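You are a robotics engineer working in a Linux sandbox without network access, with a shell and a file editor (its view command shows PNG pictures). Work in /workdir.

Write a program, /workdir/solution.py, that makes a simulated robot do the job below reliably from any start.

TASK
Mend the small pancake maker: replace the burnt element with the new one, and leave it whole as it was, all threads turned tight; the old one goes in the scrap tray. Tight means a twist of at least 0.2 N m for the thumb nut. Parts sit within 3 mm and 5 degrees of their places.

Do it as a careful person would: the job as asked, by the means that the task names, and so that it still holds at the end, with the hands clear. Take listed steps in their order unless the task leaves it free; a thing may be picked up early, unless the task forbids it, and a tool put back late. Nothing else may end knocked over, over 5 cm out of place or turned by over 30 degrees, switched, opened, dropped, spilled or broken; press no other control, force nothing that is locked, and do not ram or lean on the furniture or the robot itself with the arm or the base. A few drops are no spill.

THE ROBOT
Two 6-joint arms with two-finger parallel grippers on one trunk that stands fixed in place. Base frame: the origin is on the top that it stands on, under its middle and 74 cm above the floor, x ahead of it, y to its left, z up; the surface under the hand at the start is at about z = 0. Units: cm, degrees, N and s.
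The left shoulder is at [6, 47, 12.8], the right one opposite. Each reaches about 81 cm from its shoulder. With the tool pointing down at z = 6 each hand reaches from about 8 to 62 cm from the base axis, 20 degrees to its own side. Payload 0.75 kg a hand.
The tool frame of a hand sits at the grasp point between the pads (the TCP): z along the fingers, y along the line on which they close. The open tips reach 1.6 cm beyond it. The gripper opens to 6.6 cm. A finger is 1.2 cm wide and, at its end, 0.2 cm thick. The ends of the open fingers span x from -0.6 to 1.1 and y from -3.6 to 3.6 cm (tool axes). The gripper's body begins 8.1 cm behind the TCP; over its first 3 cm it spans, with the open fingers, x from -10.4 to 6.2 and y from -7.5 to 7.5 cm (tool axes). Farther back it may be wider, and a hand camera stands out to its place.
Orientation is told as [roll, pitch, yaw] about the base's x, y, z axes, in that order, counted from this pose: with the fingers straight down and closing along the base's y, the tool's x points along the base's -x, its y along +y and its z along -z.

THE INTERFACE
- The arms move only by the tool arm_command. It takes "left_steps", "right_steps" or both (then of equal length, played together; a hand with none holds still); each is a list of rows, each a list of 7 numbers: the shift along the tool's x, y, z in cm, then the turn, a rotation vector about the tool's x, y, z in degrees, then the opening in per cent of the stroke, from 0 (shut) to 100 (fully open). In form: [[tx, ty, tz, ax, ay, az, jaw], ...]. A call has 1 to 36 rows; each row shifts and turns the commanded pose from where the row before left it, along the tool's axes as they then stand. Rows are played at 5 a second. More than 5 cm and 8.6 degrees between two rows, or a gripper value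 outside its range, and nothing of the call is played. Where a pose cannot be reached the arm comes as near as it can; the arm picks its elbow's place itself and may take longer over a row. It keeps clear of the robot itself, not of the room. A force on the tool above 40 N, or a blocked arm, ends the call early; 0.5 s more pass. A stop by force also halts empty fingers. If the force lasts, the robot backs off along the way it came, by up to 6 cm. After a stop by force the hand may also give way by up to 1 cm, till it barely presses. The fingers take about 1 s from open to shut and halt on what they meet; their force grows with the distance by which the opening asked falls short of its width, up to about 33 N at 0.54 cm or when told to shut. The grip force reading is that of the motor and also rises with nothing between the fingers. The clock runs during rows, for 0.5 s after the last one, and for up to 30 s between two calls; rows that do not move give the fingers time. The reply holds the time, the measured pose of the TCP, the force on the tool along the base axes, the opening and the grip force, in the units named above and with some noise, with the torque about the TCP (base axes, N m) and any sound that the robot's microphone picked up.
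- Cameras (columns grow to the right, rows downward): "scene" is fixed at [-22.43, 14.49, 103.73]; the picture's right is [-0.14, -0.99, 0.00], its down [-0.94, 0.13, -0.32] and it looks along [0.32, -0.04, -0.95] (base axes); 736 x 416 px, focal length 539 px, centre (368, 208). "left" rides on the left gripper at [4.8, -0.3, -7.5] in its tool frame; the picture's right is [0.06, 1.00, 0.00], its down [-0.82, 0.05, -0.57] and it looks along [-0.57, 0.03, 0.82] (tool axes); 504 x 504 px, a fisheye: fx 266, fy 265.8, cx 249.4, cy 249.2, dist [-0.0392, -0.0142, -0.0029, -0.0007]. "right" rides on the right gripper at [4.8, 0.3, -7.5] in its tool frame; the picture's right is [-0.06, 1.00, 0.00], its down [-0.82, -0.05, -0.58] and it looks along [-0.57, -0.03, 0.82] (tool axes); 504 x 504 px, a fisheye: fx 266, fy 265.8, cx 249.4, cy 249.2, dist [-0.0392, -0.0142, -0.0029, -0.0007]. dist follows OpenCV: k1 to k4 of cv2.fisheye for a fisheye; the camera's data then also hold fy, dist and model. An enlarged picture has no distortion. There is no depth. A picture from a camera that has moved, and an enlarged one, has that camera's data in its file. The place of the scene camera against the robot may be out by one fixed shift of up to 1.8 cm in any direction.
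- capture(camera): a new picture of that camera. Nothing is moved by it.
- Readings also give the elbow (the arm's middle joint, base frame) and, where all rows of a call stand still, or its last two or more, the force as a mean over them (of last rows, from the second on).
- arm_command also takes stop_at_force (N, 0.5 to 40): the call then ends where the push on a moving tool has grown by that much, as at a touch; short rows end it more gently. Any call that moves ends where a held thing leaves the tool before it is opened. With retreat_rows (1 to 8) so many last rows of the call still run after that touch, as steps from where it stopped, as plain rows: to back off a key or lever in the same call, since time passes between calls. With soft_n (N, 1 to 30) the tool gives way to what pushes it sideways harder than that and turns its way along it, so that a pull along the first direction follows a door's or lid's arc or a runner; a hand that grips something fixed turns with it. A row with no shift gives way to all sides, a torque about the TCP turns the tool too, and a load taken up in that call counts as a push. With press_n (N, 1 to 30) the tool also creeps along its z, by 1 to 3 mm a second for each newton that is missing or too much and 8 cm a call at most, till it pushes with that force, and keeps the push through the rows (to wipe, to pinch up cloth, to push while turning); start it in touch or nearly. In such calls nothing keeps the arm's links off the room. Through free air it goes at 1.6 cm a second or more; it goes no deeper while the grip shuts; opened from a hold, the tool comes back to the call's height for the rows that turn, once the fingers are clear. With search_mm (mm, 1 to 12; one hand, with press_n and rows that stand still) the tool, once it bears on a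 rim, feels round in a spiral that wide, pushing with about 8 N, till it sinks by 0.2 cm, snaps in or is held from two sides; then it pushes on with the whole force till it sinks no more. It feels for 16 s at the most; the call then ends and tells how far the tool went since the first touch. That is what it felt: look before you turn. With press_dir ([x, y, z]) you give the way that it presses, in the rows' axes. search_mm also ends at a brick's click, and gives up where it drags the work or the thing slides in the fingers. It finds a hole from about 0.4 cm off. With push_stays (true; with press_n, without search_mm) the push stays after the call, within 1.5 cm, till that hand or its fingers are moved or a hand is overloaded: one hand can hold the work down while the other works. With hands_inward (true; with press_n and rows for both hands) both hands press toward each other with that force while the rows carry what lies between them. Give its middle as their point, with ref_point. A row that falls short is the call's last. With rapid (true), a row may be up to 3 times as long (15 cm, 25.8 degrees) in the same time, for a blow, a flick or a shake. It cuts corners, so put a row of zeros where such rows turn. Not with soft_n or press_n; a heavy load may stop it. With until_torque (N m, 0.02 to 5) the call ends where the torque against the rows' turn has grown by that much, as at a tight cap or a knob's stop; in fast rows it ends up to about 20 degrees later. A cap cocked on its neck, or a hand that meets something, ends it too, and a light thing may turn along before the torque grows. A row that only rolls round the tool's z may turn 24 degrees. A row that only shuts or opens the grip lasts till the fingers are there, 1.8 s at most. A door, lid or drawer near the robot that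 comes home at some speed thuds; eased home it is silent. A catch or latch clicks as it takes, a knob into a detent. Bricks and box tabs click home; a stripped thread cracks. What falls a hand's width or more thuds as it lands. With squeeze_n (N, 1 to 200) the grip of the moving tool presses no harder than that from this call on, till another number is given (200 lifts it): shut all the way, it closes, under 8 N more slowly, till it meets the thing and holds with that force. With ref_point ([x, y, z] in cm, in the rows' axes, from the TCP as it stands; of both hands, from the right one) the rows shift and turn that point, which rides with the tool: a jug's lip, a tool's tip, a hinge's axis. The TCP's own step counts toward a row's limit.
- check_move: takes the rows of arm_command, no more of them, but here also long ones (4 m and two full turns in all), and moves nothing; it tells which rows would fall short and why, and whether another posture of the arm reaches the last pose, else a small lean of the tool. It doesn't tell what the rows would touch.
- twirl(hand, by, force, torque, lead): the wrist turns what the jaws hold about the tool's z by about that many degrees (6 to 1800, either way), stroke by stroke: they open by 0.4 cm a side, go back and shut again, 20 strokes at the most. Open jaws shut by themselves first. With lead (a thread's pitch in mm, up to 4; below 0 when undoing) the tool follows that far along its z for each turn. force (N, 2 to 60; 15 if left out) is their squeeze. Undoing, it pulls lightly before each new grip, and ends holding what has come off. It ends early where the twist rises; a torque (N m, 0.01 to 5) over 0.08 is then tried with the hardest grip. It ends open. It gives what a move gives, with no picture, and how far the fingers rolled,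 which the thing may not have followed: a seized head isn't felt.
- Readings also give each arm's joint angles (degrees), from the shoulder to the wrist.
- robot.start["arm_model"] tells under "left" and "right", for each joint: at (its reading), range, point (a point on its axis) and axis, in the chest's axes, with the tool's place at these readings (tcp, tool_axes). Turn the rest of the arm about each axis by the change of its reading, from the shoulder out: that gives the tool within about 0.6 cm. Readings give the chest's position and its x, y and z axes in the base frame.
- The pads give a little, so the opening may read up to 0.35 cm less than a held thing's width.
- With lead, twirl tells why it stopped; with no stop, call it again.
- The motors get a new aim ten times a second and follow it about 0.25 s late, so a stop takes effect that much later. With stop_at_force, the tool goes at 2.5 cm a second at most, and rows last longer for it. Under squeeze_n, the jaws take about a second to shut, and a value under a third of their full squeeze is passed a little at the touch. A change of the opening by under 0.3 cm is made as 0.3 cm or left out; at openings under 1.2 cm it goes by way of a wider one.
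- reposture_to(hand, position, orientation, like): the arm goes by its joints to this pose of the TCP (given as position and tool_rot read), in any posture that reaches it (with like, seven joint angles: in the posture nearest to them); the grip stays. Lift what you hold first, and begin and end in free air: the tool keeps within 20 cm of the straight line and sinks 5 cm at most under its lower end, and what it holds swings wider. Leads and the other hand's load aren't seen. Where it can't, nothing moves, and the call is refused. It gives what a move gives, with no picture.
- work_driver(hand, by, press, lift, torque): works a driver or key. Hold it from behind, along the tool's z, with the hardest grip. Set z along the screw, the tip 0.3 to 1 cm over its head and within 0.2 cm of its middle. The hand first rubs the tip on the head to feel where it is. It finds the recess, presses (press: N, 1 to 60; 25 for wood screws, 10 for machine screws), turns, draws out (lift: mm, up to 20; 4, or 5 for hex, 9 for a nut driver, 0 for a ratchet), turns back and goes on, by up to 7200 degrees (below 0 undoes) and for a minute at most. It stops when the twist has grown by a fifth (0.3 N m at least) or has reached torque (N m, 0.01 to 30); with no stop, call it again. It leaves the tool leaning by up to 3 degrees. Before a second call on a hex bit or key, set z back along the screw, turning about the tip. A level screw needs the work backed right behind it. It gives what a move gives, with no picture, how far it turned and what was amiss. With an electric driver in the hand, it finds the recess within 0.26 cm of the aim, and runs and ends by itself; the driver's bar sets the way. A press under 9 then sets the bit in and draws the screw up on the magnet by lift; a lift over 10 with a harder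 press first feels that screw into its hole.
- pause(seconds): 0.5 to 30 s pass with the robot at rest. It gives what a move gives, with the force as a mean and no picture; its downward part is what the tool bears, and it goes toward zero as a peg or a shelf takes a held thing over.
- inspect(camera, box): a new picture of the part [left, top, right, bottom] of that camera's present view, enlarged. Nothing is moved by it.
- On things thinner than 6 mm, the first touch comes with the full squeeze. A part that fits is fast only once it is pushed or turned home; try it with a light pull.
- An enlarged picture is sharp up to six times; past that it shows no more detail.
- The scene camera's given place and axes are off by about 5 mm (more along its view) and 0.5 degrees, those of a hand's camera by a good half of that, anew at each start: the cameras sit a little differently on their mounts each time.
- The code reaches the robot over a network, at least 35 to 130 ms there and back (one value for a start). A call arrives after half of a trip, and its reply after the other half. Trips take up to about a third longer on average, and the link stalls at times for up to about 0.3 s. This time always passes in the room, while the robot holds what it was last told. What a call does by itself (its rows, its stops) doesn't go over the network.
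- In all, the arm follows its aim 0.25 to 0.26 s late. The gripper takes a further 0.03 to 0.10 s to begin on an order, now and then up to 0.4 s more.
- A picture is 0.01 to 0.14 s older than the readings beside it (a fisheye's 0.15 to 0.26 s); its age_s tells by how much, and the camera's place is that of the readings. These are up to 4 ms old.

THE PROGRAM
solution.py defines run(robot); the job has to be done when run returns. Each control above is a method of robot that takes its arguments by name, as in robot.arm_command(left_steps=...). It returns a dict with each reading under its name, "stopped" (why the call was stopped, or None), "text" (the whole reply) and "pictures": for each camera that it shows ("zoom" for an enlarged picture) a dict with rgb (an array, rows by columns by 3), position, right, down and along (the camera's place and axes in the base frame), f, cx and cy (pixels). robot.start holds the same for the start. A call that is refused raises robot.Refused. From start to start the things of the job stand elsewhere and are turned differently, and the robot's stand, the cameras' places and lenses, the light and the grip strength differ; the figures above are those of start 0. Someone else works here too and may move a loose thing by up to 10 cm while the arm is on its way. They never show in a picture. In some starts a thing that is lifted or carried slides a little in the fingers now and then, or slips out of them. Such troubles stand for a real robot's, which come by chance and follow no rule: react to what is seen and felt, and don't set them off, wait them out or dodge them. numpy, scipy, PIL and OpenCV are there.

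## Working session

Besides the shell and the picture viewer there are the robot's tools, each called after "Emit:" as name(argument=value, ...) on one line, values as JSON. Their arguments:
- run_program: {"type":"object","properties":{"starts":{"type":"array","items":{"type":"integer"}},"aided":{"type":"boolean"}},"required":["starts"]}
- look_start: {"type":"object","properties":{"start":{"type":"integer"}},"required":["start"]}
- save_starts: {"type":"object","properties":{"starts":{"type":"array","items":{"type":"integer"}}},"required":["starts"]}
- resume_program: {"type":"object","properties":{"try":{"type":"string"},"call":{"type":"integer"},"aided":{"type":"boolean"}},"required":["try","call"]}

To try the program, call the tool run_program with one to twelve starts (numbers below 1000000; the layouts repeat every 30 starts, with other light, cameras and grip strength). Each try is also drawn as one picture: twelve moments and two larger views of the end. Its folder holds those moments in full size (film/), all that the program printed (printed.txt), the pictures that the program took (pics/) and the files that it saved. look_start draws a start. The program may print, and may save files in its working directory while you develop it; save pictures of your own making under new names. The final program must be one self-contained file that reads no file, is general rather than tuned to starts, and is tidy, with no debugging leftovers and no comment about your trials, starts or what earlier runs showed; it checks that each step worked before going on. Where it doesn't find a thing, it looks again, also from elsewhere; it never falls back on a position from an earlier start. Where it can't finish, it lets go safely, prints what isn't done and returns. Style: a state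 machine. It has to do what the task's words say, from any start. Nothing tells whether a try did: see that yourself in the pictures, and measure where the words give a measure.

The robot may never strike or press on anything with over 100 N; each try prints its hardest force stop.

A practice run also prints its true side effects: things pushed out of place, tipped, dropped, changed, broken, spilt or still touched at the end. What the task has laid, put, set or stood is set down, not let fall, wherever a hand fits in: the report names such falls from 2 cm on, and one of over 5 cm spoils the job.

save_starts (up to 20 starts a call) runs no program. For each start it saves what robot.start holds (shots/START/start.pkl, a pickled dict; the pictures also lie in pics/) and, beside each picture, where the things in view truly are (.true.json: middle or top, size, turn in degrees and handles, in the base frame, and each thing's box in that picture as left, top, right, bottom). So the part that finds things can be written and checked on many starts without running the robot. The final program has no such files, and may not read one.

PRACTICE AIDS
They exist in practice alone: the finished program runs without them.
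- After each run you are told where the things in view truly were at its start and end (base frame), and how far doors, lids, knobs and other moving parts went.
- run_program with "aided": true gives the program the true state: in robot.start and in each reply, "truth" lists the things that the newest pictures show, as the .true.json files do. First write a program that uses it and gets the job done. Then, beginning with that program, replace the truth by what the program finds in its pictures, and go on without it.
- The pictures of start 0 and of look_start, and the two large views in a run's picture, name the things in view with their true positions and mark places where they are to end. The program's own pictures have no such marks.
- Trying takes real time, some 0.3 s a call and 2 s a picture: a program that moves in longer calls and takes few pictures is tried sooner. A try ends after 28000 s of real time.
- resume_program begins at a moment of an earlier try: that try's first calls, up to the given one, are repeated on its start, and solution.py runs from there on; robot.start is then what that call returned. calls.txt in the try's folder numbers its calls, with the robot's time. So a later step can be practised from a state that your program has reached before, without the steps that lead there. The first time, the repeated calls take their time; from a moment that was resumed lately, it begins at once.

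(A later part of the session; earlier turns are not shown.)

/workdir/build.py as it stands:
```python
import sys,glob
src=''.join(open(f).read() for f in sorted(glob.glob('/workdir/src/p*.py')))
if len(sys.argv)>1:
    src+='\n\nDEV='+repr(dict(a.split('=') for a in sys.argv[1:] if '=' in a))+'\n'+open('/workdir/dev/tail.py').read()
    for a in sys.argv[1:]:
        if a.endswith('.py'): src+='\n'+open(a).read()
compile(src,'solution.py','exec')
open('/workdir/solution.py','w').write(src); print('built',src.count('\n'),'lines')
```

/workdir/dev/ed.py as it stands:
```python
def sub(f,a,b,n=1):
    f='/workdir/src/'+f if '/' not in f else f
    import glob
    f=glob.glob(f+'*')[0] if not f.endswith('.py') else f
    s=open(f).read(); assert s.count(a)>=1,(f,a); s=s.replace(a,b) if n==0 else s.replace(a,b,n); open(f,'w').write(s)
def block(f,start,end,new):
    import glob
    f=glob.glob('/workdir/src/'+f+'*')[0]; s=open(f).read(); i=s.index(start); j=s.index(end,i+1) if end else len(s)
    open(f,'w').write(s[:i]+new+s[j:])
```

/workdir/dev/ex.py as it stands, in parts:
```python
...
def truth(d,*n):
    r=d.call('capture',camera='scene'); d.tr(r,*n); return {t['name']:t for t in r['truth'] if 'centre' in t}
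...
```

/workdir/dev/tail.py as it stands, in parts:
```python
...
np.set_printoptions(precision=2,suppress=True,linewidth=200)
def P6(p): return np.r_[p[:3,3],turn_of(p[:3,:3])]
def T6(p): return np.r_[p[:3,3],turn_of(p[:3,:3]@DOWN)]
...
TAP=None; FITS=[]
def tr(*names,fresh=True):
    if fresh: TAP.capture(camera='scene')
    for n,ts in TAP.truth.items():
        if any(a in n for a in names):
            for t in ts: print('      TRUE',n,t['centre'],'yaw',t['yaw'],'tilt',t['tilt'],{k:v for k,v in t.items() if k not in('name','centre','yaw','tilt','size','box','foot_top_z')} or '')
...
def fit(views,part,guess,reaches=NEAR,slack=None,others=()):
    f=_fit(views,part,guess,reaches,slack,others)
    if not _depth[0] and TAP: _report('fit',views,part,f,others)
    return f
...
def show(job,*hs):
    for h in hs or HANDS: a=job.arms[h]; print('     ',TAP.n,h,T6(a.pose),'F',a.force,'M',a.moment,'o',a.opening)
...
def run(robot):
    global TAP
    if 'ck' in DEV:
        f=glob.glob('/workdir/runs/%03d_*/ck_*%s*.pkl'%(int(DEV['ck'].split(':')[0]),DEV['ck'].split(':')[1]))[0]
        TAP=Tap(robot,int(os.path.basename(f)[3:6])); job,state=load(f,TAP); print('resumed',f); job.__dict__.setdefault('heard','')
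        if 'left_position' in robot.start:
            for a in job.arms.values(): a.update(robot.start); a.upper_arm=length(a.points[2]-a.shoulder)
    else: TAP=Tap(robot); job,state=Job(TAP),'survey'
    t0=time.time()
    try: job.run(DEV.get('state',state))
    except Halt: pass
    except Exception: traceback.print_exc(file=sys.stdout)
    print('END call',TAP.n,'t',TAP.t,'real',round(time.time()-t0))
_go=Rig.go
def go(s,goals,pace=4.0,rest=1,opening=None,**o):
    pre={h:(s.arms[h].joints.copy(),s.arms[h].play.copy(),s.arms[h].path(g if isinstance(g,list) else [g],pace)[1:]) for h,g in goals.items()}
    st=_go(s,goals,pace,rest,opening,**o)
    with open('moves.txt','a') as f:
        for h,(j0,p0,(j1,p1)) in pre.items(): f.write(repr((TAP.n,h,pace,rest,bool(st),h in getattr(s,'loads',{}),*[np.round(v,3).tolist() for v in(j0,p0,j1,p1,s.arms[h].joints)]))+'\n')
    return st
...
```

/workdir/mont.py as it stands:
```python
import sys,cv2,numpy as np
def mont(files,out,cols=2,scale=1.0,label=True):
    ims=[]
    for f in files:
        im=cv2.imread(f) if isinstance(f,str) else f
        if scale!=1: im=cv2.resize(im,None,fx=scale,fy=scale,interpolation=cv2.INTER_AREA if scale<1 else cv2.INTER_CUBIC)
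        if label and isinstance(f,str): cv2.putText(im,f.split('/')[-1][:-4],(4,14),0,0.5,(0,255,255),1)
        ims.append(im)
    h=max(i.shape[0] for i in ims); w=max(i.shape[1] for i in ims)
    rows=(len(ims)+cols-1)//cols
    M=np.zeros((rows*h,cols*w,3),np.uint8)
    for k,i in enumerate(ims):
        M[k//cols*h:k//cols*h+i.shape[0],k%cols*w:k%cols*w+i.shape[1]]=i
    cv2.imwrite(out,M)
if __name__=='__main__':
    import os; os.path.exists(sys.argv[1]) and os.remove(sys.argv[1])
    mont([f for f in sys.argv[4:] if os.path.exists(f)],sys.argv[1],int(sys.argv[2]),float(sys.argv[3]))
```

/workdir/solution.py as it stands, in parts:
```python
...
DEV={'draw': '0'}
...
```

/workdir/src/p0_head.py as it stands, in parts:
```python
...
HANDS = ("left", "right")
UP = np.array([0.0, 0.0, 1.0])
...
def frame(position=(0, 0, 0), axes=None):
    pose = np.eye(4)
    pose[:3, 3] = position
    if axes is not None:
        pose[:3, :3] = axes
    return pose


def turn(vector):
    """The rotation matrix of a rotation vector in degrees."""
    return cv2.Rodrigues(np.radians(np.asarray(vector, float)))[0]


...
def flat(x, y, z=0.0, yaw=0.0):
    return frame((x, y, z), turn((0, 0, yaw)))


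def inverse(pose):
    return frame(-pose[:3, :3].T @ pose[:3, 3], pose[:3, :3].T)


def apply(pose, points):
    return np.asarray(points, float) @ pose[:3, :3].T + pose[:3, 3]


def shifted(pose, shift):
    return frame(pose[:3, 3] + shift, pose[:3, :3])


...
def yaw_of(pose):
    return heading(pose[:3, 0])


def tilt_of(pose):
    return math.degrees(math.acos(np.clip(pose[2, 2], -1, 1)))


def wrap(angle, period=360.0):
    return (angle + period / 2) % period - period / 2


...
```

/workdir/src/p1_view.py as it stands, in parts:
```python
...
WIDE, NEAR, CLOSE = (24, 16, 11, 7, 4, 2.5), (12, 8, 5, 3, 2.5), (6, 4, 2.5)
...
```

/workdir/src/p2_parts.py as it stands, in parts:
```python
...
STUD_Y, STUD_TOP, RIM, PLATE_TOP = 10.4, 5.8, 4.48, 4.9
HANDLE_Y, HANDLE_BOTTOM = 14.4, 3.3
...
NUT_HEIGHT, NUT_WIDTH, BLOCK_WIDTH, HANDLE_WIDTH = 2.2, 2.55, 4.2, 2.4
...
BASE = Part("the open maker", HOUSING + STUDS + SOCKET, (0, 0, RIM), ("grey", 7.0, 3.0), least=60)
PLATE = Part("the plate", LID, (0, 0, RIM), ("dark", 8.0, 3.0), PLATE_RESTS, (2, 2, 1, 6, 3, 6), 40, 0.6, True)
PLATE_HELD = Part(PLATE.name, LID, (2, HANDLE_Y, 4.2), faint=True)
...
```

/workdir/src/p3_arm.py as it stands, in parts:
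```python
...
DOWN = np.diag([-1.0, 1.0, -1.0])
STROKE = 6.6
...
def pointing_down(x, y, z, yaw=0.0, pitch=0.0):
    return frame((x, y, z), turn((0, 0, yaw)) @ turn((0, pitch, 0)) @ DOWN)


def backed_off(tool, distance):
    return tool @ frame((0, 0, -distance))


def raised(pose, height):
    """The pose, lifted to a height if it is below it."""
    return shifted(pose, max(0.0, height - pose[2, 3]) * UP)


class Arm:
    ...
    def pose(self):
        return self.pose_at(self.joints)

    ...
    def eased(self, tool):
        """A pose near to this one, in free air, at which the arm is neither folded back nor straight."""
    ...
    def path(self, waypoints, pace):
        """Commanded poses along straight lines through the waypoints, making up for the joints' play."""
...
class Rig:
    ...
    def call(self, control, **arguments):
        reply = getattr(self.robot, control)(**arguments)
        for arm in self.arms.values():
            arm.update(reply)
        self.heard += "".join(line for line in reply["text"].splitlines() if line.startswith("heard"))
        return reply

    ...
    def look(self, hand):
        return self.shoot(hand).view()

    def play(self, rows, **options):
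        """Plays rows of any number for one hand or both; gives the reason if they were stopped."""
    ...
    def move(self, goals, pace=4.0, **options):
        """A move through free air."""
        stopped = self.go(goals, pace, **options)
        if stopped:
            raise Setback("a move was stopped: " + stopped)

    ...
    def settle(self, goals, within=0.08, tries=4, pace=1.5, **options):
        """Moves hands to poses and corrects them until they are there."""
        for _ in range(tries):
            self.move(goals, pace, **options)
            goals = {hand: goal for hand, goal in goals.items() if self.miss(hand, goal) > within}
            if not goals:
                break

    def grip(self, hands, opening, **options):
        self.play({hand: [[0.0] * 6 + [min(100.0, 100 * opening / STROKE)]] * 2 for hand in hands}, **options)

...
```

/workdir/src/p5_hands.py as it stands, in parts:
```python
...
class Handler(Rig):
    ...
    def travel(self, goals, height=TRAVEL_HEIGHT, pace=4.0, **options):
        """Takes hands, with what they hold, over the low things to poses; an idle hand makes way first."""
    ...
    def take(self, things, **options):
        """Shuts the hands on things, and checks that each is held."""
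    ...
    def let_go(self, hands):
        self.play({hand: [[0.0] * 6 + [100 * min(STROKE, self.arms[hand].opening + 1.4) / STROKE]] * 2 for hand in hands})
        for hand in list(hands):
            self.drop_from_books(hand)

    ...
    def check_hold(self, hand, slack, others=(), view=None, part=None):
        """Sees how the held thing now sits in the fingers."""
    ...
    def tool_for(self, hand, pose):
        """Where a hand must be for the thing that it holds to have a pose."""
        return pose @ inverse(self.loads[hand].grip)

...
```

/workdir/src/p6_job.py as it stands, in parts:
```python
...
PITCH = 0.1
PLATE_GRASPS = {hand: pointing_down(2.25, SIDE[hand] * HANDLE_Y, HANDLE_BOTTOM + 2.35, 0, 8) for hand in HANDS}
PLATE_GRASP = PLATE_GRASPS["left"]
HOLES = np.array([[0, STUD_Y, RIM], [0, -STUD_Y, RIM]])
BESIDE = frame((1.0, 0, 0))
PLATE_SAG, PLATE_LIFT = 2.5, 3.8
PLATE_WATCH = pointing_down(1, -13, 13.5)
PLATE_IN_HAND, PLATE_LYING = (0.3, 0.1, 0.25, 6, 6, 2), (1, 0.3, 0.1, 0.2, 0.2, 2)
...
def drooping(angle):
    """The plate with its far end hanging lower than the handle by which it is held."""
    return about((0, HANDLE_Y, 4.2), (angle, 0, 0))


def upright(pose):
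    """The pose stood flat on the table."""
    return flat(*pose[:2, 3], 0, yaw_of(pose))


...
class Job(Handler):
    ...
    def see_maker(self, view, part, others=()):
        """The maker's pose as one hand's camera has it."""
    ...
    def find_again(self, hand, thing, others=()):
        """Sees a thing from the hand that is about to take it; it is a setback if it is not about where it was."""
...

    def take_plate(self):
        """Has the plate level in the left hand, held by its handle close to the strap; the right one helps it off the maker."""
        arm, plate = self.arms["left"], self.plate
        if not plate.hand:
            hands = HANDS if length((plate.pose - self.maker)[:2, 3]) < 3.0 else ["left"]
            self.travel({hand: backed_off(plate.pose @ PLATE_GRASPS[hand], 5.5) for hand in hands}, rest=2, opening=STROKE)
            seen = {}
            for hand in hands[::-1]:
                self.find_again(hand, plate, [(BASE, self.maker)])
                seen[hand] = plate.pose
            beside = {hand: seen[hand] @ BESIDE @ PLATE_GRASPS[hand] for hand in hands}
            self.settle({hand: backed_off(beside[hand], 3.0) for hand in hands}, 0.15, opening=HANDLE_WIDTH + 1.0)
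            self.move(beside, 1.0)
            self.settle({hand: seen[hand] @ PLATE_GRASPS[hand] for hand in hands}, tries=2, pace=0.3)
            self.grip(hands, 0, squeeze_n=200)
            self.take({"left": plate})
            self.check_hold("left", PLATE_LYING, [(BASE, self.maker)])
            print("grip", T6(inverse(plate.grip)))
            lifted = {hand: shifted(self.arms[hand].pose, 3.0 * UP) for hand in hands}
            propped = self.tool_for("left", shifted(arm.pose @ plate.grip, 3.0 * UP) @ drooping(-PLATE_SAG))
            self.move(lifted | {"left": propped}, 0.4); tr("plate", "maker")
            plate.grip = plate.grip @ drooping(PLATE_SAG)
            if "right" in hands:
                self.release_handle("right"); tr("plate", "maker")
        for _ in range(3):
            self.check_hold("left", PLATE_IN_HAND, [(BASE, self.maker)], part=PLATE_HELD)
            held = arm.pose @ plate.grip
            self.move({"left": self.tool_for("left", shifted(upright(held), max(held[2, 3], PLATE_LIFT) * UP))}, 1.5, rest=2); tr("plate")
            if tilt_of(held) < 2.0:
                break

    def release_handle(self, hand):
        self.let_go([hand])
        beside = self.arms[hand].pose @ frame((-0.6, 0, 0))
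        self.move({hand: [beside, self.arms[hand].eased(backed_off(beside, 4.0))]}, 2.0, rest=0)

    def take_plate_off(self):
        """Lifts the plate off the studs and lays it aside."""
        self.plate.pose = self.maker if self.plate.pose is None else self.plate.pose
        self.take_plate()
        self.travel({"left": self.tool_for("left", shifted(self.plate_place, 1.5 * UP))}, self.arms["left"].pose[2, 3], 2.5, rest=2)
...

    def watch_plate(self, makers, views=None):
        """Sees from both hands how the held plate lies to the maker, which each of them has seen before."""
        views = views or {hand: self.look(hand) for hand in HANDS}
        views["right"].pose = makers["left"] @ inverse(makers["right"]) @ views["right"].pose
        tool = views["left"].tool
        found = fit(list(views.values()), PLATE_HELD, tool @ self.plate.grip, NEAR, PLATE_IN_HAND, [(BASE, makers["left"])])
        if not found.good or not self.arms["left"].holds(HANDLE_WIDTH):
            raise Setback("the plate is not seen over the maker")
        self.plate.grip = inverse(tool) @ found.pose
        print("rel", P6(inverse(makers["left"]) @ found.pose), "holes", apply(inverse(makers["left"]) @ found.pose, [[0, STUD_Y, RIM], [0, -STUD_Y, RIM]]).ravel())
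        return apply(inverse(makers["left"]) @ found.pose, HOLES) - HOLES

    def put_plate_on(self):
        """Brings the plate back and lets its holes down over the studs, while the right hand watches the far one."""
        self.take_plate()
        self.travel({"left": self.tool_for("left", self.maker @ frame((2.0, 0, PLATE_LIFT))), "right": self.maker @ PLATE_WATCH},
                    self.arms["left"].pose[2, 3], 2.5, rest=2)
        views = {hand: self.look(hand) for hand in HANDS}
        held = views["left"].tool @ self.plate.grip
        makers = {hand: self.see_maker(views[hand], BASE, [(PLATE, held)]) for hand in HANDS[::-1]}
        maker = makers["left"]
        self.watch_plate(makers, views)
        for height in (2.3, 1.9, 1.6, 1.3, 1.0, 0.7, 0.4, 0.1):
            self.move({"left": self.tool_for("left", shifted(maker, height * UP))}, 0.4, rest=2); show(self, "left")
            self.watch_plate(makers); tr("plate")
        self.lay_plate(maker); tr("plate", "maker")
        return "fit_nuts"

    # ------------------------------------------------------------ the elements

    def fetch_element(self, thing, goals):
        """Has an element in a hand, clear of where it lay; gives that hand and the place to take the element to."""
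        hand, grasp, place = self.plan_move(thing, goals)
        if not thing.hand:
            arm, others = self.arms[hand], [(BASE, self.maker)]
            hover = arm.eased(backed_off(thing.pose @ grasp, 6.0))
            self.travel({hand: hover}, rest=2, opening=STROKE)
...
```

```bash
cd /workdir && python3 - <<'EOF'
import sys; sys.path.insert(0,'dev')
from ed import *
sub('/workdir/dev/tail.py',"def P6(p)","""import builtins
def print(*a,**k):
    with open('log.txt','a') as f: builtins.print(*a,file=f)
def P6(p)""")
sub('/workdir/dev/tail.py',"traceback.print_exc(file=sys.stdout)","print(traceback.format_exc()); builtins.print(traceback.format_exc()[-400:])")
sub('/workdir/dev/tail.py',"    print('END call'","    builtins.print('END',TAP.n); print('END call'")
sub('/workdir/show.sh' if 0 else '/workdir/dev/ed.py','def sub','def sub')
EOF
cat > show.sh <<'EOF'
#!/bin/bash
# usage: show.sh RUNPREFIX [grep pattern] [max lines] [width]
for d in /workdir/runs/$1*/; do echo "# $(basename $d)"; grep -E "${2:-.}" $d/log.txt | cut -c1-${4:-170} | head -${3:-70}; done
EOF
cat > /tmp/t.py <<'EOF'
def dev_put_plate_on(self):
    arm=self.arms['left']; H=HANDLE_BOTTOM
    for k,(roll,x,z,sq) in enumerate([(11,2.3,2.5,200),(8,2.3,2.45,200),(15,2.3,2.6,200),(11,2.6,2.5,200),(11,2.3,2.5,24)]):
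        G=drooping(-roll)@pointing_down(x,HANDLE_Y,H+z,0,8)
        self.travel({'left':backed_off(self.plate.pose@PLATE_GRASP,6.0)},rest=2,opening=STROKE)
        f=fit([self.look('left')],PLATE,upright(self.plate.pose)@frame((0,0,-H)),WIDE,(2,2,0.2,0.3,0.3,6)); P=self.plate.pose=f.pose
        try:
            self.settle({'left':P@BESIDE@shifted(G,3*UP)},0.15,opening=3.8); self.move({'left':P@BESIDE@G},1.0)
            self.settle({'left':P@G},pace=0.3,tries=2); print('VAR',roll,x,z,sq,'at',T6(inverse(P)@arm.pose),'want',T6(G),arm.force)
            self.grip(['left'],0,squeeze_n=sq); v=self.look('left'); P=fit([v],PLATE,P,NEAR,(1,.3,.1,.1,.1,2)).pose; print('VAR',T6(inverse(P)@arm.pose),'open',arm.opening); g0=inverse(arm.pose)@P
            def rep(k):
                TAP.capture(camera='scene'); t=TAP.truth['well plate'][0]; mid=apply(arm.pose@g0,(0,0,4.2)); dz=t['centre'][2]-mid[2]
                print('REP',k,'t',TAP.t,'SAG',round(-np.degrees(dz/14.4),1),'tilt',t['tilt'],'dyaw',round(wrap(t['yaw']+90-yaw_of(arm.pose@g0)),1),'open',arm.opening,TAP.last['left_grip_force'])
            top=shifted(P,8*UP)@inverse(g0)
            self.move({'left':top},0.8,rest=3); rep('up')
            self.call('pause',seconds=20); rep('pause')
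            self.move({'left':[shifted(top,(0,0,4)),top,shifted(top,(-5,0,0)),top,top@frame(axes=turn((0,0,15))),top]},2.5,rest=3); rep('shaken')
            g=fit([self.look('left')],PLATE_HELD,arm.pose@g0,NEAR,PLATE_IN_HAND).pose; print('REP seen',P6(inverse(arm.pose@g0)@g))
            self.move({'left':P@inverse(g0)},0.8,rest=1)
        except Setback as e: print(e)
        self.let_go(['left']); self.move({'left':[P@BESIDE@G,P@BESIDE@shifted(G,4*UP)]},1.0)
EOF
python3 build.py ck=24:put_plate_on draw=0 /tmp/t.py
```

```text
built 1623 lines
```

Emit:
resume_program(try="024_start18", call=173, aided=true)

```text
start 18: the program ran to its end; ended at 379 s after 45 calls; force stops 4, the hardest at 44 N; side effects: none; picture: runs/033_start18/film.png
truly, at the start (base frame, cm): well plate middle [27.0, 11.0, 4.2], turned -90.0 degrees; new element middle [6.7, -22.5, 1.5], turned -59.0 degrees; thumb nut middle [27.0, 21.4, 6.0], turned -90.0 degrees; thumb nut middle [27.0, 0.6, 6.0], turned -90.0 degrees; scrap tray top [37.0, -16.5, 0.4], turned -90.0 degrees; leaflet middle [51.8, 19.7, 13.3], turned -84.0 degrees; scrap tray middle [37.0, -16.5, 1.8], turned -90.0 degrees; card insert middle [20.0, -16.0, 1.4], turned -90.0 degrees; small pancake maker middle [26.8, 11.0, 2.9], turned -90.0 degrees
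truly, at the end (base frame, cm): well plate middle [12.5, 22.5, 0.9], turned -158.0 degrees; new element middle [26.7, 10.9, 2.9], turned -91.0 degrees; thumb nut middle [31.1, 35.0, 1.1], turned -163.0 degrees; thumb nut middle [32.9, -1.1, 1.1], turned 176.0 degrees; burnt element middle [37.2, -16.7, 1.9], turned 90.0 degrees; scrap tray top [37.0, -16.5, 0.4], turned -90.0 degrees; card insert middle [20.0, -16.0, 1.4], turned -90.0 degrees; small pancake maker middle [26.7, 10.9, 2.9], turned -90.0 degrees; scrap tray middle [37.0, -16.5, 1.8], turned -90.0 degrees; leaflet middle [51.8, 19.7, 13.3], turned -84.0 degrees
END 218
```

```bash
cd /workdir && ./show.sh 033 'VAR|REP|stop|Error'
```

```text
# 033_start18
VAR 11 2.3 2.5 200 at [  2.27  14.65   5.76 -10.67   7.75  -0.61] want [  2.3   14.71   5.77 -10.98   7.98  -0.77] [ 2.1 -1.5 -1.9]
VAR [  2.4   14.58   5.7  -10.67   7.77  -0.76] open 2.57
REP up t 307.2 SAG 3.3 tilt 4 dyaw -0.0 open 2.64 32.9
REP pause t 327.8 SAG 3.6 tilt 4 dyaw -0.6 open 2.64 33.5
   [187 329.9] arm_command 17 {} l:[22.2, 30.84, 10.07] F[2.6, -1.4, -0.2] M[0.04, 0.07, 0.0] o0.0 stopped in row 8 (left hand): the held thing left the tool; the command
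a move was stopped: stopped in row 8 (left hand): the held thing left the tool; the commanded pose is now the measured one
   [193 340.9] arm_command 5 {} l:[27.51, 29.79, 3.03] F[0.2, 0.3, 4.2] M[-0.12, -0.03, -0.02] o3.81 stopped in row 5 (left hand): the force on the tool passed its limit 
a move was stopped: stopped in row 5 (left hand): the force on the tool passed its limit at 41 N (the readings are from after the stop); the commanded pose is now the mea
   [202 353.9] arm_command 6 {} l:[27.38, 30.03, 2.74] F[-1.4, 1.6, 9.2] M[-0.13, 0.2, -0.02] o3.88 stopped in row 5 (left hand): the force on the tool passed its limit a
a move was stopped: stopped in row 5 (left hand): the force on the tool passed its limit at 42 N (the readings are from after the stop); the commanded pose is now the mea
   [209 364.3] arm_command 7 {} l:[27.56, 29.59, 2.93] F[-0.9, 0.5, 5.5] M[-0.12, 0.04, -0.02] o3.78 stopped in row 7 (left hand): the force on the tool passed its limit 
a move was stopped: stopped in row 7 (left hand): the force on the tool passed its limit at 44 N (the readings are from after the stop); the commanded pose is now the mea
   [216 375.5] arm_command 7 {} l:[27.43, 29.85, 2.92] F[-1.1, 1.2, 7.3] M[-0.15, 0.05, -0.01] o3.81 stopped in row 7 (left hand): the force on the tool passed its limit 
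a move was stopped: stopped in row 7 (left hand): the force on the tool passed its limit at 41 N (the readings are from after the stop); the commanded pose is now the mea
```

```bash
cd /workdir && cat > /tmp/t.py <<'EOF'
def dev_put_plate_on(self):
    arm=self.arms['left']; H=HANDLE_BOTTOM
    for k,(roll,x,z,p,yaw) in enumerate(eval(DEV['V'])):
        G=drooping(-roll)@pointing_down(x,HANDLE_Y,H+z,yaw,p)
        self.travel({'left':backed_off(self.plate.pose@PLATE_GRASP,6.0)},rest=2,opening=STROKE)
        f=fit([self.look('left')],PLATE,upright(self.plate.pose)@frame((0,0,-H)),WIDE,(2,2,0.2,0.3,0.3,6)); P=self.plate.pose=f.pose
        if not f.good: print('VAR lost'); return
        try:
            B=frame((1.0+p/40,0,0))
            self.settle({'left':P@B@shifted(G,3*UP)},0.15,opening=3.8); self.move({'left':P@B@G},1.0)
            self.settle({'left':P@G},pace=0.3,tries=2)
            self.grip(['left'],0,squeeze_n=200); v=self.look('left'); P=fit([v],PLATE,P,NEAR,(1,.3,.1,.1,.1,2)).pose; print('VAR',(roll,x,z,p,yaw),T6(inverse(P)@arm.pose),'open',arm.opening); g0=inverse(arm.pose)@P
            def rep(k):
                TAP.capture(camera='scene'); t=TAP.truth['well plate'][0]; mid=apply(arm.pose@g0,(0,0,4.2)); dz=t['centre'][2]-mid[2]; s=-np.degrees(dz/14.4)
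                if k: print('REP',k,'SAG',round(s,1),'z',t['centre'][2],'tilt',t['tilt'],'dyaw',round(wrap(t['yaw']+90-yaw_of(arm.pose@g0)),1),'open',arm.opening,TAP.last['left_grip_force'])
                return s,t['centre'][2]
            s=0
            for i in range(5):
                self.move({'left':shifted(P,4*UP)@drooping(-s)@inverse(g0)},0.5,rest=3); s1,zz=rep('')
                if abs(s1-s)<1.5: break
                s=s1
            s,_=rep('up')
            for sq in(28,25,22,19,16):
                self.play({'left':[[0.]*7]*12},squeeze_n=sq); s1,zz=rep(sq)
                if zz<3.3 or arm.opening<2: break
            self.move({'left':P@G},0.6,rest=1)
        except Setback as e: print(e)
        self.let_go(['left']); self.move({'left':[P@B@G,P@B@shifted(G,4*UP)]},1.0)
EOF
python3 build.py ck=24:put_plate_on draw=0 "V=[(11,2.3,2.5,8,0),(0,2.25,2.2,8,0),(7,2.3,2.3,8,0),(11,2.4,2.3,25,0),(7,2.4,2.0,35,0),(11,2.2,2.4,-10,0),(18,2.3,2.5,8,0)]" /tmp/t.py
```

```text
built 1630 lines
```

Emit:
resume_program(try="024_start18", call=173, aided=true)

```text
start 18: the program ran to its end; ended at 419 s after 87 calls; force stops 0; side effects: none; picture: runs/034_start18/film.png
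truly, at the start (base frame, cm): well plate middle [27.0, 11.0, 4.2], turned -90.0 degrees; new element middle [6.7, -22.5, 1.5], turned -59.0 degrees; thumb nut middle [27.0, 21.4, 6.0], turned -90.0 degrees; thumb nut middle [27.0, 0.6, 6.0], turned -90.0 degrees; scrap tray top [37.0, -16.5, 0.4], turned -90.0 degrees; leaflet middle [51.8, 19.7, 13.3], turned -84.0 degrees; scrap tray middle [37.0, -16.5, 1.8], turned -90.0 degrees; card insert middle [20.0, -16.0, 1.4], turned -90.0 degrees; small pancake maker middle [26.8, 11.0, 2.9], turned -90.0 degrees
truly, at the end (base frame, cm): well plate middle [10.3, 27.9, 0.9], turned -155.0 degrees; new element middle [26.7, 10.9, 2.9], turned -91.0 degrees; thumb nut middle [31.1, 35.0, 1.1], turned -163.0 degrees; thumb nut middle [32.9, -1.1, 1.1], turned 176.0 degrees; burnt element middle [37.2, -16.7, 1.9], turned 90.0 degrees; scrap tray top [37.0, -16.5, 0.4], turned -90.0 degrees; card insert middle [20.0, -16.0, 1.4], turned -90.0 degrees; small pancake maker middle [26.7, 10.9, 2.9], turned -90.0 degrees; scrap tray middle [37.0, -16.5, 1.8], turned -90.0 degrees; leaflet middle [51.8, 19.7, 13.3], turned -84.0 degrees
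END 260
```

```bash
cd /workdir && ./show.sh 034 'VAR|REP|stop|Error'
```

```text
# 034_start18
VAR (11, 2.3, 2.5, 8, 0) [  2.4   14.6    5.74 -11.05   8.17  -0.86] open 2.54
   [182 304.8] arm_command 13 {} l:[27.14, 31.08, 6.0] F[0.2, -0.6, -2.8] M[-0.02, -0.12, -0.04] o0.0 stopped in row 11 (left hand): the held thing left the tool; the com
a move was stopped: stopped in row 11 (left hand): the held thing left the tool; the commanded pose is now the measured one
VAR (0, 2.25, 2.2, 8, 0) [ 2.39 14.36  5.52  0.34  7.85 -0.33] open 2.36
REP up SAG 2.5 z 5.0 tilt 1 dyaw 1.3 open 2.36 33.4
REP 28 SAG 2.6 z 5.0 tilt 1 dyaw 1.3 open 2.39 33.3
REP 25 SAG 2.7 z 5.0 tilt 1 dyaw 1.3 open 2.39 33.1
REP 22 SAG 10.2 z 3.1 tilt 12 dyaw -0.7 open 2.54 18.3
VAR (7, 2.3, 2.3, 8, 0) [ 2.39 14.46  5.56 -6.86  8.39 -0.66] open 2.48
REP up SAG 5.8 z 5.0 tilt 1 dyaw -0.8 open 2.64 33.5
REP 28 SAG 5.9 z 5.0 tilt 1 dyaw -0.8 open 2.64 32.8
REP 25 SAG 5.9 z 5.0 tilt 1 dyaw -0.8 open 2.64 33.2
REP 22 SAG 8.4 z 4.4 tilt 3 dyaw -1.0 open 2.73 20.1
REP 19 SAG 8.5 z 4.4 tilt 3 dyaw -0.9 open 2.73 19.3
REP 16 SAG 8.5 z 4.4 tilt 4 dyaw -0.9 open 2.73 16.8
VAR (11, 2.4, 2.3, 25, 0) [  2.88  14.57   5.6  -10.12  25.02  -2.69] open 2.57
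   [245 392.0] arm_command 7 {} l:[26.71, 30.85, 6.02] F[-2.3, 2.1, 0.1] M[-0.04, -0.09, -0.03] o0.0 stopped in row 7 (left hand): the held thing left the tool; the comma
a move was stopped: stopped in row 7 (left hand): the held thing left the tool; the commanded pose is now the measured one
VAR (7, 2.4, 2.0, 35, 0) [ 3.01 14.39  5.5  -6.33 33.6  -1.44] open 2.48
   [256 411.8] arm_command 13 {} l:[25.95, 30.51, 5.12] F[0.0, -0.8, -2.6] M[-0.07, -0.05, -0.03] o0.0 stopped in row 13 (left hand): the held thing left the tool; the co
a move was stopped: stopped in row 13 (left hand): the held thing left the tool; the commanded pose is now the measured one
VAR lost
```

```bash
cd /workdir && cat > /tmp/t.py <<'EOF'
def dev_put_plate_on(self):
    arm=self.arms['left']; H=HANDLE_BOTTOM; home=self.plate.pose
    for k,(roll,x,z,p,sq,R) in enumerate(eval(DEV['V'])):
        G=drooping(-roll)@pointing_down(x,HANDLE_Y,H+z,0,p)
        self.travel({'left':backed_off(self.plate.pose@PLATE_GRASP,6.0)},rest=2,opening=STROKE)
        t=TAP.truth['well plate'][0] if k else None
        guess=flat(*t['centre'][:2],-H,t['yaw']+90) if k else upright(self.plate.pose)@frame((0,0,-H))
        f=fit([self.look('left')],PLATE,guess,WIDE,(2,2,0.2,0.3,0.3,6)); P=self.plate.pose=f.pose
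        if not f.good: print('VAR lost'); return
        try:
            B=frame((1.0,0,0))
            self.settle({'left':P@B@shifted(G,3*UP)},0.15,opening=3.6); self.move({'left':P@B@shifted(G,.3*UP)},1.0)
            self.move({'left':[P@shifted(G,.3*UP),P@G]},0.3,rest=2); F=arm.force
            self.grip(['left'],0,squeeze_n=sq); v=self.look('left'); P=fit([v],PLATE,P,NEAR,(1,.3,.1,.1,.1,2)).pose; print('VAR',(roll,x,z,p,sq,R),T6(inverse(P)@arm.pose),'open',arm.opening,F); g0=inverse(arm.pose)@P
            def rep(k):
                TAP.capture(camera='scene'); t=TAP.truth['well plate'][0]; mid=apply(arm.pose@g0,(0,0,4.2)); dz=t['centre'][2]-mid[2]; s=-np.degrees(dz/14.4)
                if k:
                    v=self.look('left'); g=fit([v],PLATE_HELD,v.tool@g0@drooping(s),NEAR,(.3,.2,.4,1,6,2)).pose; rel=inverse(g)@v.tool
                    print('REP',k,'SAG',round(s,1),'z',t['centre'][2],'tilt',t['tilt'],'open',arm.opening,TAP.last['left_grip_force'],'grip',T6(rel),'tips z',apply(rel,[[0,-arm.opening/2,2.05],[0,arm.opening/2,2.05]])[:,2])
                return s,t['centre'][2]
            self.move({'left':shifted(P,1.5*UP)@drooping(-R)@inverse(g0)},0.3,rest=2); s,_=rep('rolled')
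            self.play({'left':[[0.]*7]*5},squeeze_n=200)
            for i in range(4):
                top=shifted(P,5*UP)@drooping(-s)@inverse(g0)
                self.move({'left':top},0.6,rest=3); s1,zz=rep('')
                if abs(s1-s)<1.5: break
                s=s1
            rep('up')
            self.move({'left':[shifted(top,(0,0,4)),top,shifted(top,(0,0,4)),top,shifted(top,(-5,0,0)),top,top@frame(axes=turn((0,0,15))),top]},2.5,rest=3); rep('shaken')
            self.play({'left':[[0.]*7]*12},squeeze_n=17); rep(17)
            self.move({'left':shifted(home,.3*UP)@drooping(-s)@inverse(g0)},0.6,rest=1)
        except Setback as e: print(e)
        self.let_go(['left']); self.release_handle('left'); TAP.capture(camera='scene')
EOF
python3 build.py ck=24:put_plate_on draw=0 "V=[(0,2.25,2.0,8,19,14),(0,2.25,2.0,0,19,14),(7,2.3,2.15,8,200,12),(0,2.2,2.0,-8,19,14),(12,2.3,2.2,4,200,14)]" /tmp/t.py
```

```text
built 1635 lines
```

Emit:
resume_program(try="024_start18", call=173, aided=true)

```text
start 18: the program ran to its end; ended at 461 s after 134 calls; force stops 0; side effects: none; picture: runs/035_start18/film.png
truly, at the start (base frame, cm): well plate middle [27.0, 11.0, 4.2], turned -90.0 degrees; new element middle [6.7, -22.5, 1.5], turned -59.0 degrees; thumb nut middle [27.0, 21.4, 6.0], turned -90.0 degrees; thumb nut middle [27.0, 0.6, 6.0], turned -90.0 degrees; scrap tray top [37.0, -16.5, 0.4], turned -90.0 degrees; leaflet middle [51.8, 19.7, 13.3], turned -84.0 degrees; scrap tray middle [37.0, -16.5, 1.8], turned -90.0 degrees; card insert middle [20.0, -16.0, 1.4], turned -90.0 degrees; small pancake maker middle [26.8, 11.0, 2.9], turned -90.0 degrees
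truly, at the end (base frame, cm): well plate middle [13.7, 23.1, 0.9], turned -145.0 degrees; new element middle [26.7, 10.9, 2.9], turned -91.0 degrees; thumb nut middle [31.1, 35.0, 1.1], turned -163.0 degrees; thumb nut middle [32.9, -1.1, 1.1], turned 176.0 degrees; burnt element middle [37.2, -16.7, 1.9], turned 90.0 degrees; scrap tray top [37.0, -16.5, 0.4], turned -90.0 degrees; card insert middle [20.0, -16.0, 1.4], turned -90.0 degrees; small pancake maker middle [26.7, 10.9, 2.9], turned -90.0 degrees; scrap tray middle [37.0, -16.5, 1.8], turned -90.0 degrees; leaflet middle [51.8, 19.7, 13.3], turned -84.0 degrees
END 307
```

```bash
cd /workdir && ./show.sh 035 'VAR|REP|stop|Error'
```

```text
# 035_start18
VAR (0, 2.25, 2.0, 8, 19, 14) [ 2.39 14.38  5.14 -0.2   7.48  0.14] open 2.39 [ 0.5 -0.6  5.5]
REP rolled SAG 16.5 z 1.8 tilt 6 open 2.64 20.5 grip [  2.56  14.66   5.   -16.71   6.69  -2.02] tips z [3.43 2.66]
REP up SAG 16.5 z 5.9 tilt 6 open 2.64 32.3 grip [  2.63  14.66   4.84 -17.65  12.86  -1.7 ] tips z [3.33 2.53]
REP shaken SAG 16.5 z 5.9 tilt 6 open 2.64 31.8 grip [  2.63  14.66   4.83 -17.71  12.83  -1.66] tips z [3.33 2.52]
REP 17 SAG 25.7 z 3.6 tilt 13 open 2.79 17.2 grip [  2.69  14.7    4.72 -25.71  16.49  -2.82] tips z [3.56 2.35]
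VAR (0, 2.25, 2.0, 0, 19, 14) [ 2.38 14.35  5.22  0.12 -0.46 -0.36] open 2.39 [ 0.3 -1.1  4. ]
REP rolled SAG 16.4 z 1.8 tilt 6 open 2.64 20.2 grip [  2.56  14.67   4.99 -16.49  -1.13  -0.98] tips z [3.4  2.65]
REP up SAG 16.4 z 5.9 tilt 6 open 2.6 32.4 grip [  2.59  14.68   4.86 -17.5    5.3   -0.53] tips z [3.31 2.52]
REP shaken SAG 16.2 z 5.9 tilt 5 open 2.6 32.3 grip [  2.6   14.67   4.87 -17.42   5.39  -0.56] tips z [3.31 2.53]
REP 17 SAG 25.7 z 3.6 tilt 13 open 2.79 16.0 grip [  2.68  14.77   4.8  -25.47  10.65  -0.62] tips z [3.58 2.38]
VAR (7, 2.3, 2.15, 8, 200, 12) [ 2.37 14.48  5.37 -7.08  8.24 -0.48] open 2.48 [ 0.7 -0.9  7. ]
REP rolled SAG 3.7 z 4.4 tilt 10 open 2.54 33.3 grip [  2.54  14.63   5.29 -10.97  11.46   0.28] tips z [3.56 3.08]
REP up SAG 3.2 z 6.1 tilt 3 open 2.54 33.1 grip [  2.54  14.64   5.35 -10.71  10.8    0.4 ] tips z [3.61 3.14]
REP shaken SAG 3.5 z 6.0 tilt 3 open 2.54 32.7 grip [  2.54  14.64   5.34 -10.84  10.85   0.35] tips z [3.6  3.13]
REP 17 SAG 9.5 z 4.5 tilt 7 open 2.73 18.2 grip [  2.59  14.76   5.33 -16.83  12.57   0.13] tips z [3.81 3.02]
VAR (0, 2.2, 2.0, -8, 19, 14) [ 2.32 14.32  5.33 -0.26 -8.09 -0.31] open 2.39 [ 0.8 -1.2  4.2]
REP rolled SAG 17.2 z 1.5 tilt 11 open 2.7 20.1 grip [  2.72  14.75   5.35 -16.76  -1.84   0.22] tips z [3.78 3.  ]
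REP up SAG 17.2 z 5.7 tilt 12 open 2.67 32.8 grip [  2.76  14.76   5.26 -17.4    3.35   0.89] tips z [3.7 2.9]
REP shaken SAG 18.7 z 5.4 tilt 13 open 2.7 33.5 grip [  2.68  14.77   5.4  -18.46  -2.52   0.01] tips z [3.89 3.03]
REP 17 SAG 26.3 z 3.5 tilt 17 open 2.85 15.7 grip [  2.76  14.83   5.14 -25.42   3.8    0.69] tips z [3.9  2.68]
VAR (12, 2.3, 2.2, 4, 200, 14) [  2.31  14.64   5.46 -11.72   3.89  -0.24] open 2.6 [0.6 0.8 7.2]
REP rolled SAG 2.6 z 5.1 tilt 12 open 2.64 33.0 grip [  2.48  14.71   5.36 -14.85   6.07   0.05] tips z [3.73 3.06]
REP up SAG 2.3 z 6.1 tilt 2 open 2.64 32.8 grip [  2.47  14.72   5.38 -14.65   5.78   0.28] tips z [3.74 3.07]
REP shaken SAG 2.2 z 6.0 tilt 2 open 2.64 32.5 grip [  2.47  14.72   5.39 -14.6    5.7    0.24] tips z [3.75 3.08]
REP 17 SAG 12.7 z 3.4 tilt 14 open 2.85 18.9 grip [  2.73  14.89   5.5  -22.33  13.97  -2.59] tips z [4.2  3.12]
   [303 457.3] arm_command 10 {} l:[26.6, 30.64, 4.59] F[0.5, -0.8, 1.1] M[0.02, 0.1, -0.02] o0.0 stopped in row 5 (left hand): the held thing left the tool; the commande
a move was stopped: stopped in row 5 (left hand): the held thing left the tool; the commanded pose is now the measured one
```

```bash
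cd /workdir && ls runs/032_start7/film | tr '\n' ' '; ls runs/032_start7/pics | tail -14 | tr '\n' ' '; grep -n -B14 'held thing left' runs/032_start7/printed.txt | head -24 | cut -c1-150; P=runs/032_start7/pics; python3 mont.py /tmp/m.png 3 0.9 $(ls $P/*left.png | tail -8 | head -2) $(ls $P/*right.png | tail -2| head -1)
```

```text
00_0s.png 01_13s.png 02_26s.png 03_52s.png 04_72s.png 05_91s.png 06_116s.png 07_137s.png 08_154s.png 09_160s.png 10_193s.png 11_220s.png 130_left.json 130_left.png 135_right.json 135_right.png 138_left.json 138_left.png 143_right.json 143_right.png 146_left.json 146_left.png 151_right.json 151_right.png 154_left.json 154_left.png 45-== take_plate_off at call 68 t 139
46-   (70) fit PLATE: [16.68  5.92 -0.13  0.61 -1.52  1.14] mid [16.56  5.87  4.34] share 0.92 n 84
47-   (71) fit PLATE: [16.75  6.   -0.23  1.13 -1.41  1.32] mid [16.64  5.91  4.25] share 0.86 n 95
48-   (79) fit PLATE: [16.66  5.96 -0.25  1.08 -1.45  1.39] mid [16.55  5.88  4.23] share 0.96 n 90
49-grip [ 2.52 14.37  5.77  0.27  8.15 -0.19]
50-      TRUE well plate [16.5, 6.2, 6.9] yaw -89.0 tilt 0 
51-      TRUE small pancake maker [16.7, 6.1, 2.9] yaw -89.0 tilt 0 
52-      TRUE well plate [16.6, 6.3, 6.6] yaw -89.0 tilt 1 
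53-      TRUE small pancake maker [16.7, 6.1, 2.9] yaw -89.0 tilt 0 
54-   (85) fit PLATE_HELD: [16.27  6.32  2.09  2.66 -0.72  1.26] mid [17.9  20.55  6.98] share 0.96 n 94
55-      TRUE well plate [16.7, 6.9, 7.9] yaw -89.0 tilt 1 
56-   (88) fit PLATE_HELD: [16.29  6.69  3.38  0.59  0.28  1.34] mid [17.97 21.09  7.72] share 0.95 n 93
57-      TRUE well plate [16.6, 6.8, 8.5] yaw -89.0 tilt 2 
58-REP start t 159.8 SAG -1.5 tilt 2 dyaw 0.1 open 2.38 32.7 z 8.5
59:   [93 165.1] arm_command 16 {} l:[16.66, 26.0, 11.85] F[-1.3, 2.0, -1.0] M[-0.1, -0.05, 0.01] o0.0 stopped in row 11 (left hand): the held thing l
60:take_plate_off: a move was stopped: stopped in row 11 (left hand): the held thing left the tool; the commanded pose is now the measured one
```

View /tmp/m.png

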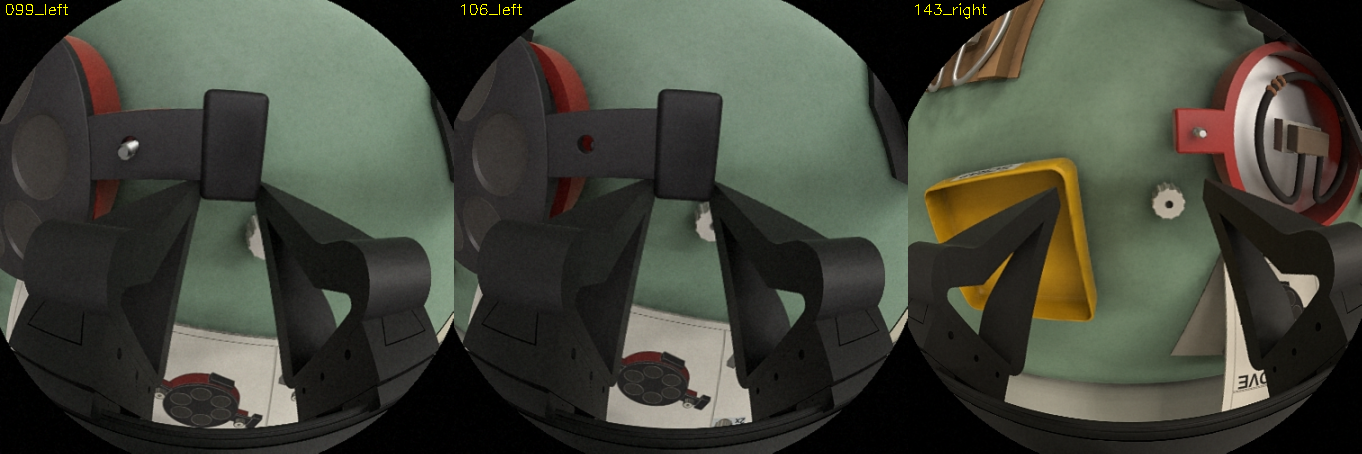

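```bash
cd /workdir && cat > /tmp/e.py <<'EOF'
import sys; sys.path.insert(0,'dev')
from ed import *
block('p6','PLATE_GRASPS = {','HOLES = ','''PLATE_GRASP = frame((2.3, HANDLE_Y + 0.14, HANDLE_BOTTOM + 2.0), turn((-8, 0, 0)) @ turn((0, 8, 0)) @ DOWN)
''')
sub('p6','PLATE_SAG, PLATE_LIFT = 2.5, 3.8','PLATE_SAG, PLATE_LIFT = 3.0, 3.6')
block('p6','    def take_plate(self):','    def watch_plate','''    def take_plate(self):
        """Has the plate level in the left hand, held deep by its handle, close beside the strap."""
        arm, plate = self.arms["left"], self.plate
        if not plate.hand:
            self.travel({"left": backed_off(plate.pose @ PLATE_GRASP, 5.8)}, rest=2, opening=STROKE)
            view = self.find_again("left", plate, [(BASE, self.maker)])
            for level in (0.0, -HANDLE_BOTTOM):
                if tilt_of(plate.pose) < 5 and abs(plate.pose[2, 3] - level) < 1.2:
                    plate.pose = fit([view], PLATE, shifted(upright(plate.pose), level * UP), NEAR, PLATE_LYING, [(BASE, self.maker)]).pose
            grasp = raised(plate.pose @ PLATE_GRASP, 1.9)
            beside = shifted(grasp, plate.pose[:3, 0])
            self.settle({"left": shifted(beside, 3.2 * UP)}, 0.15, opening=HANDLE_WIDTH + 1.2)
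            self.move({"left": shifted(beside, 0.35 * UP)}, 1.0)
            self.move({"left": [shifted(grasp, 0.35 * UP), grasp]}, 0.3, rest=2); show(self, "left")
            self.take({"left": plate}, squeeze_n=200)
            self.check_hold("left", PLATE_LYING, [(BASE, self.maker)])
            print("grip", T6(inverse(plate.grip)))
            lying = arm.pose @ plate.grip
            plate.grip = plate.grip @ drooping(PLATE_SAG)
            self.move({"left": [self.tool_for("left", shifted(lying, height * UP)) for height in (0.4, 3.0)]}, 0.4, rest=2); tr("plate", "maker")
        for _ in range(3):
            self.check_hold("left", PLATE_IN_HAND, [(BASE, self.maker)], part=PLATE_HELD)
            held = arm.pose @ plate.grip
            print("grip", T6(inverse(plate.grip)), arm.opening)
            self.move({"left": self.tool_for("left", shifted(upright(held), max(held[2, 3], PLATE_LIFT) * UP))}, 0.8, rest=2); tr("plate")
            if tilt_of(held) < 2.0:
                break

    def take_plate_off(self):
        """Lifts the plate off the studs and lays it aside."""
        self.plate.pose = self.maker if self.plate.pose is None else self.plate.pose
        self.take_plate()
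        self.travel({"left": self.tool_for("left", shifted(self.plate_place, 1.5 * UP))}, self.arms["left"].pose[2, 3], 1.8, rest=2)
        self.check_hold("left", PLATE_IN_HAND, part=PLATE_HELD); tr("plate")
        self.lay_plate(self.plate_place)
        return "scrap_old"

    def lay_plate(self, place):
        """Lets the plate down till it bears, takes its weight off the wrist and lets go."""
        self.move({"left": [raised(self.tool_for("left", pose), 2.0) for pose in (place, place @ drooping(PLATE_SAG))]}, 0.4); tr("plate"); show(self, "left")
        self.let_go(["left"])
        beside = shifted(self.arms["left"].pose, 0.6 * place[:3, 0] + 0.2 * UP)
        self.move({"left": [beside, self.arms["left"].eased(shifted(beside, 4.0 * UP))]}, 2.0, rest=0)
        self.plate.pose = place

''')
sub('p6','BESIDE = frame((1.0, 0, 0))\n','')
block('p6','    def put_plate_on(self):','    # ------------------------------------------------------------ the elements','''    def put_plate_on(self):
        """Brings the plate back and lets its holes down over the studs, while the right hand watches the far one."""
        self.take_plate()
        self.travel({"left": self.tool_for("left", self.maker @ frame((2.0, 0, PLATE_LIFT))), "right": self.maker @ PLATE_WATCH},
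                    self.arms["left"].pose[2, 3], 1.8, rest=2)
        views = {hand: self.look(hand) for hand in HANDS}
        held = views["left"].tool @ self.plate.grip
        makers = {hand: self.see_maker(views[hand], BASE, [(PLATE, held)]) for hand in HANDS[::-1]}
        maker = makers["left"]
        self.watch_plate(makers, views)
        for height in (2.4, 2.0, 1.7, 1.4, 1.1, 0.8, 0.4):
            goal = self.tool_for("left", shifted(maker, height * UP))
            self.move({"left": goal}, 0.4, rest=2); print("got", apply(inverse(maker) @ self.arms["left"].pose @ self.plate.grip, HOLES).ravel() - HOLES.ravel())
            self.watch_plate(makers); tr("plate")
        self.lay_plate(maker); tr("plate", "maker")
        return "fit_nuts"

''')
sub('p6','''"holes", apply(inverse(makers["left"]) @ found.pose, [[0, STUD_Y, RIM], [0, -STUD_Y, RIM]]).ravel())''','''"holes", (apply(inverse(makers["left"]) @ found.pose, HOLES) - HOLES).ravel())''')
EOF
python3 /tmp/e.py && python3 build.py ck=24:put_plate_on stop=fit_nuts
```

```text
built 1593 lines
```

Emit:
resume_program(try="024_start18", call=173, aided=true)

```text
start 18: the program ran to its end; ended at 333 s after 48 calls; force stops 0; side effects: none; picture: runs/036_start18/film.png
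truly, at the start (base frame, cm): well plate middle [27.0, 11.0, 4.2], turned -90.0 degrees; new element middle [6.7, -22.5, 1.5], turned -59.0 degrees; thumb nut middle [27.0, 21.4, 6.0], turned -90.0 degrees; thumb nut middle [27.0, 0.6, 6.0], turned -90.0 degrees; scrap tray top [37.0, -16.5, 0.4], turned -90.0 degrees; leaflet middle [51.8, 19.7, 13.3], turned -84.0 degrees; scrap tray middle [37.0, -16.5, 1.8], turned -90.0 degrees; card insert middle [20.0, -16.0, 1.4], turned -90.0 degrees; small pancake maker middle [26.8, 11.0, 2.9], turned -90.0 degrees
truly, at the end (base frame, cm): well plate middle [26.9, 10.8, 4.2], turned -91.0 degrees; thumb nut middle [31.1, 35.0, 1.1], turned -163.0 degrees; thumb nut middle [32.9, -1.1, 1.1], turned 176.0 degrees; burnt element middle [37.2, -16.7, 1.9], turned 90.0 degrees; scrap tray top [37.0, -16.5, 0.4], turned -90.0 degrees; small pancake maker middle [26.7, 10.9, 2.9], turned -90.0 degrees; card insert middle [20.0, -16.0, 1.4], turned -90.0 degrees; scrap tray middle [37.0, -16.5, 1.8], turned -90.0 degrees; leaflet middle [51.8, 19.7, 13.3], turned -84.0 degrees
END 221
```

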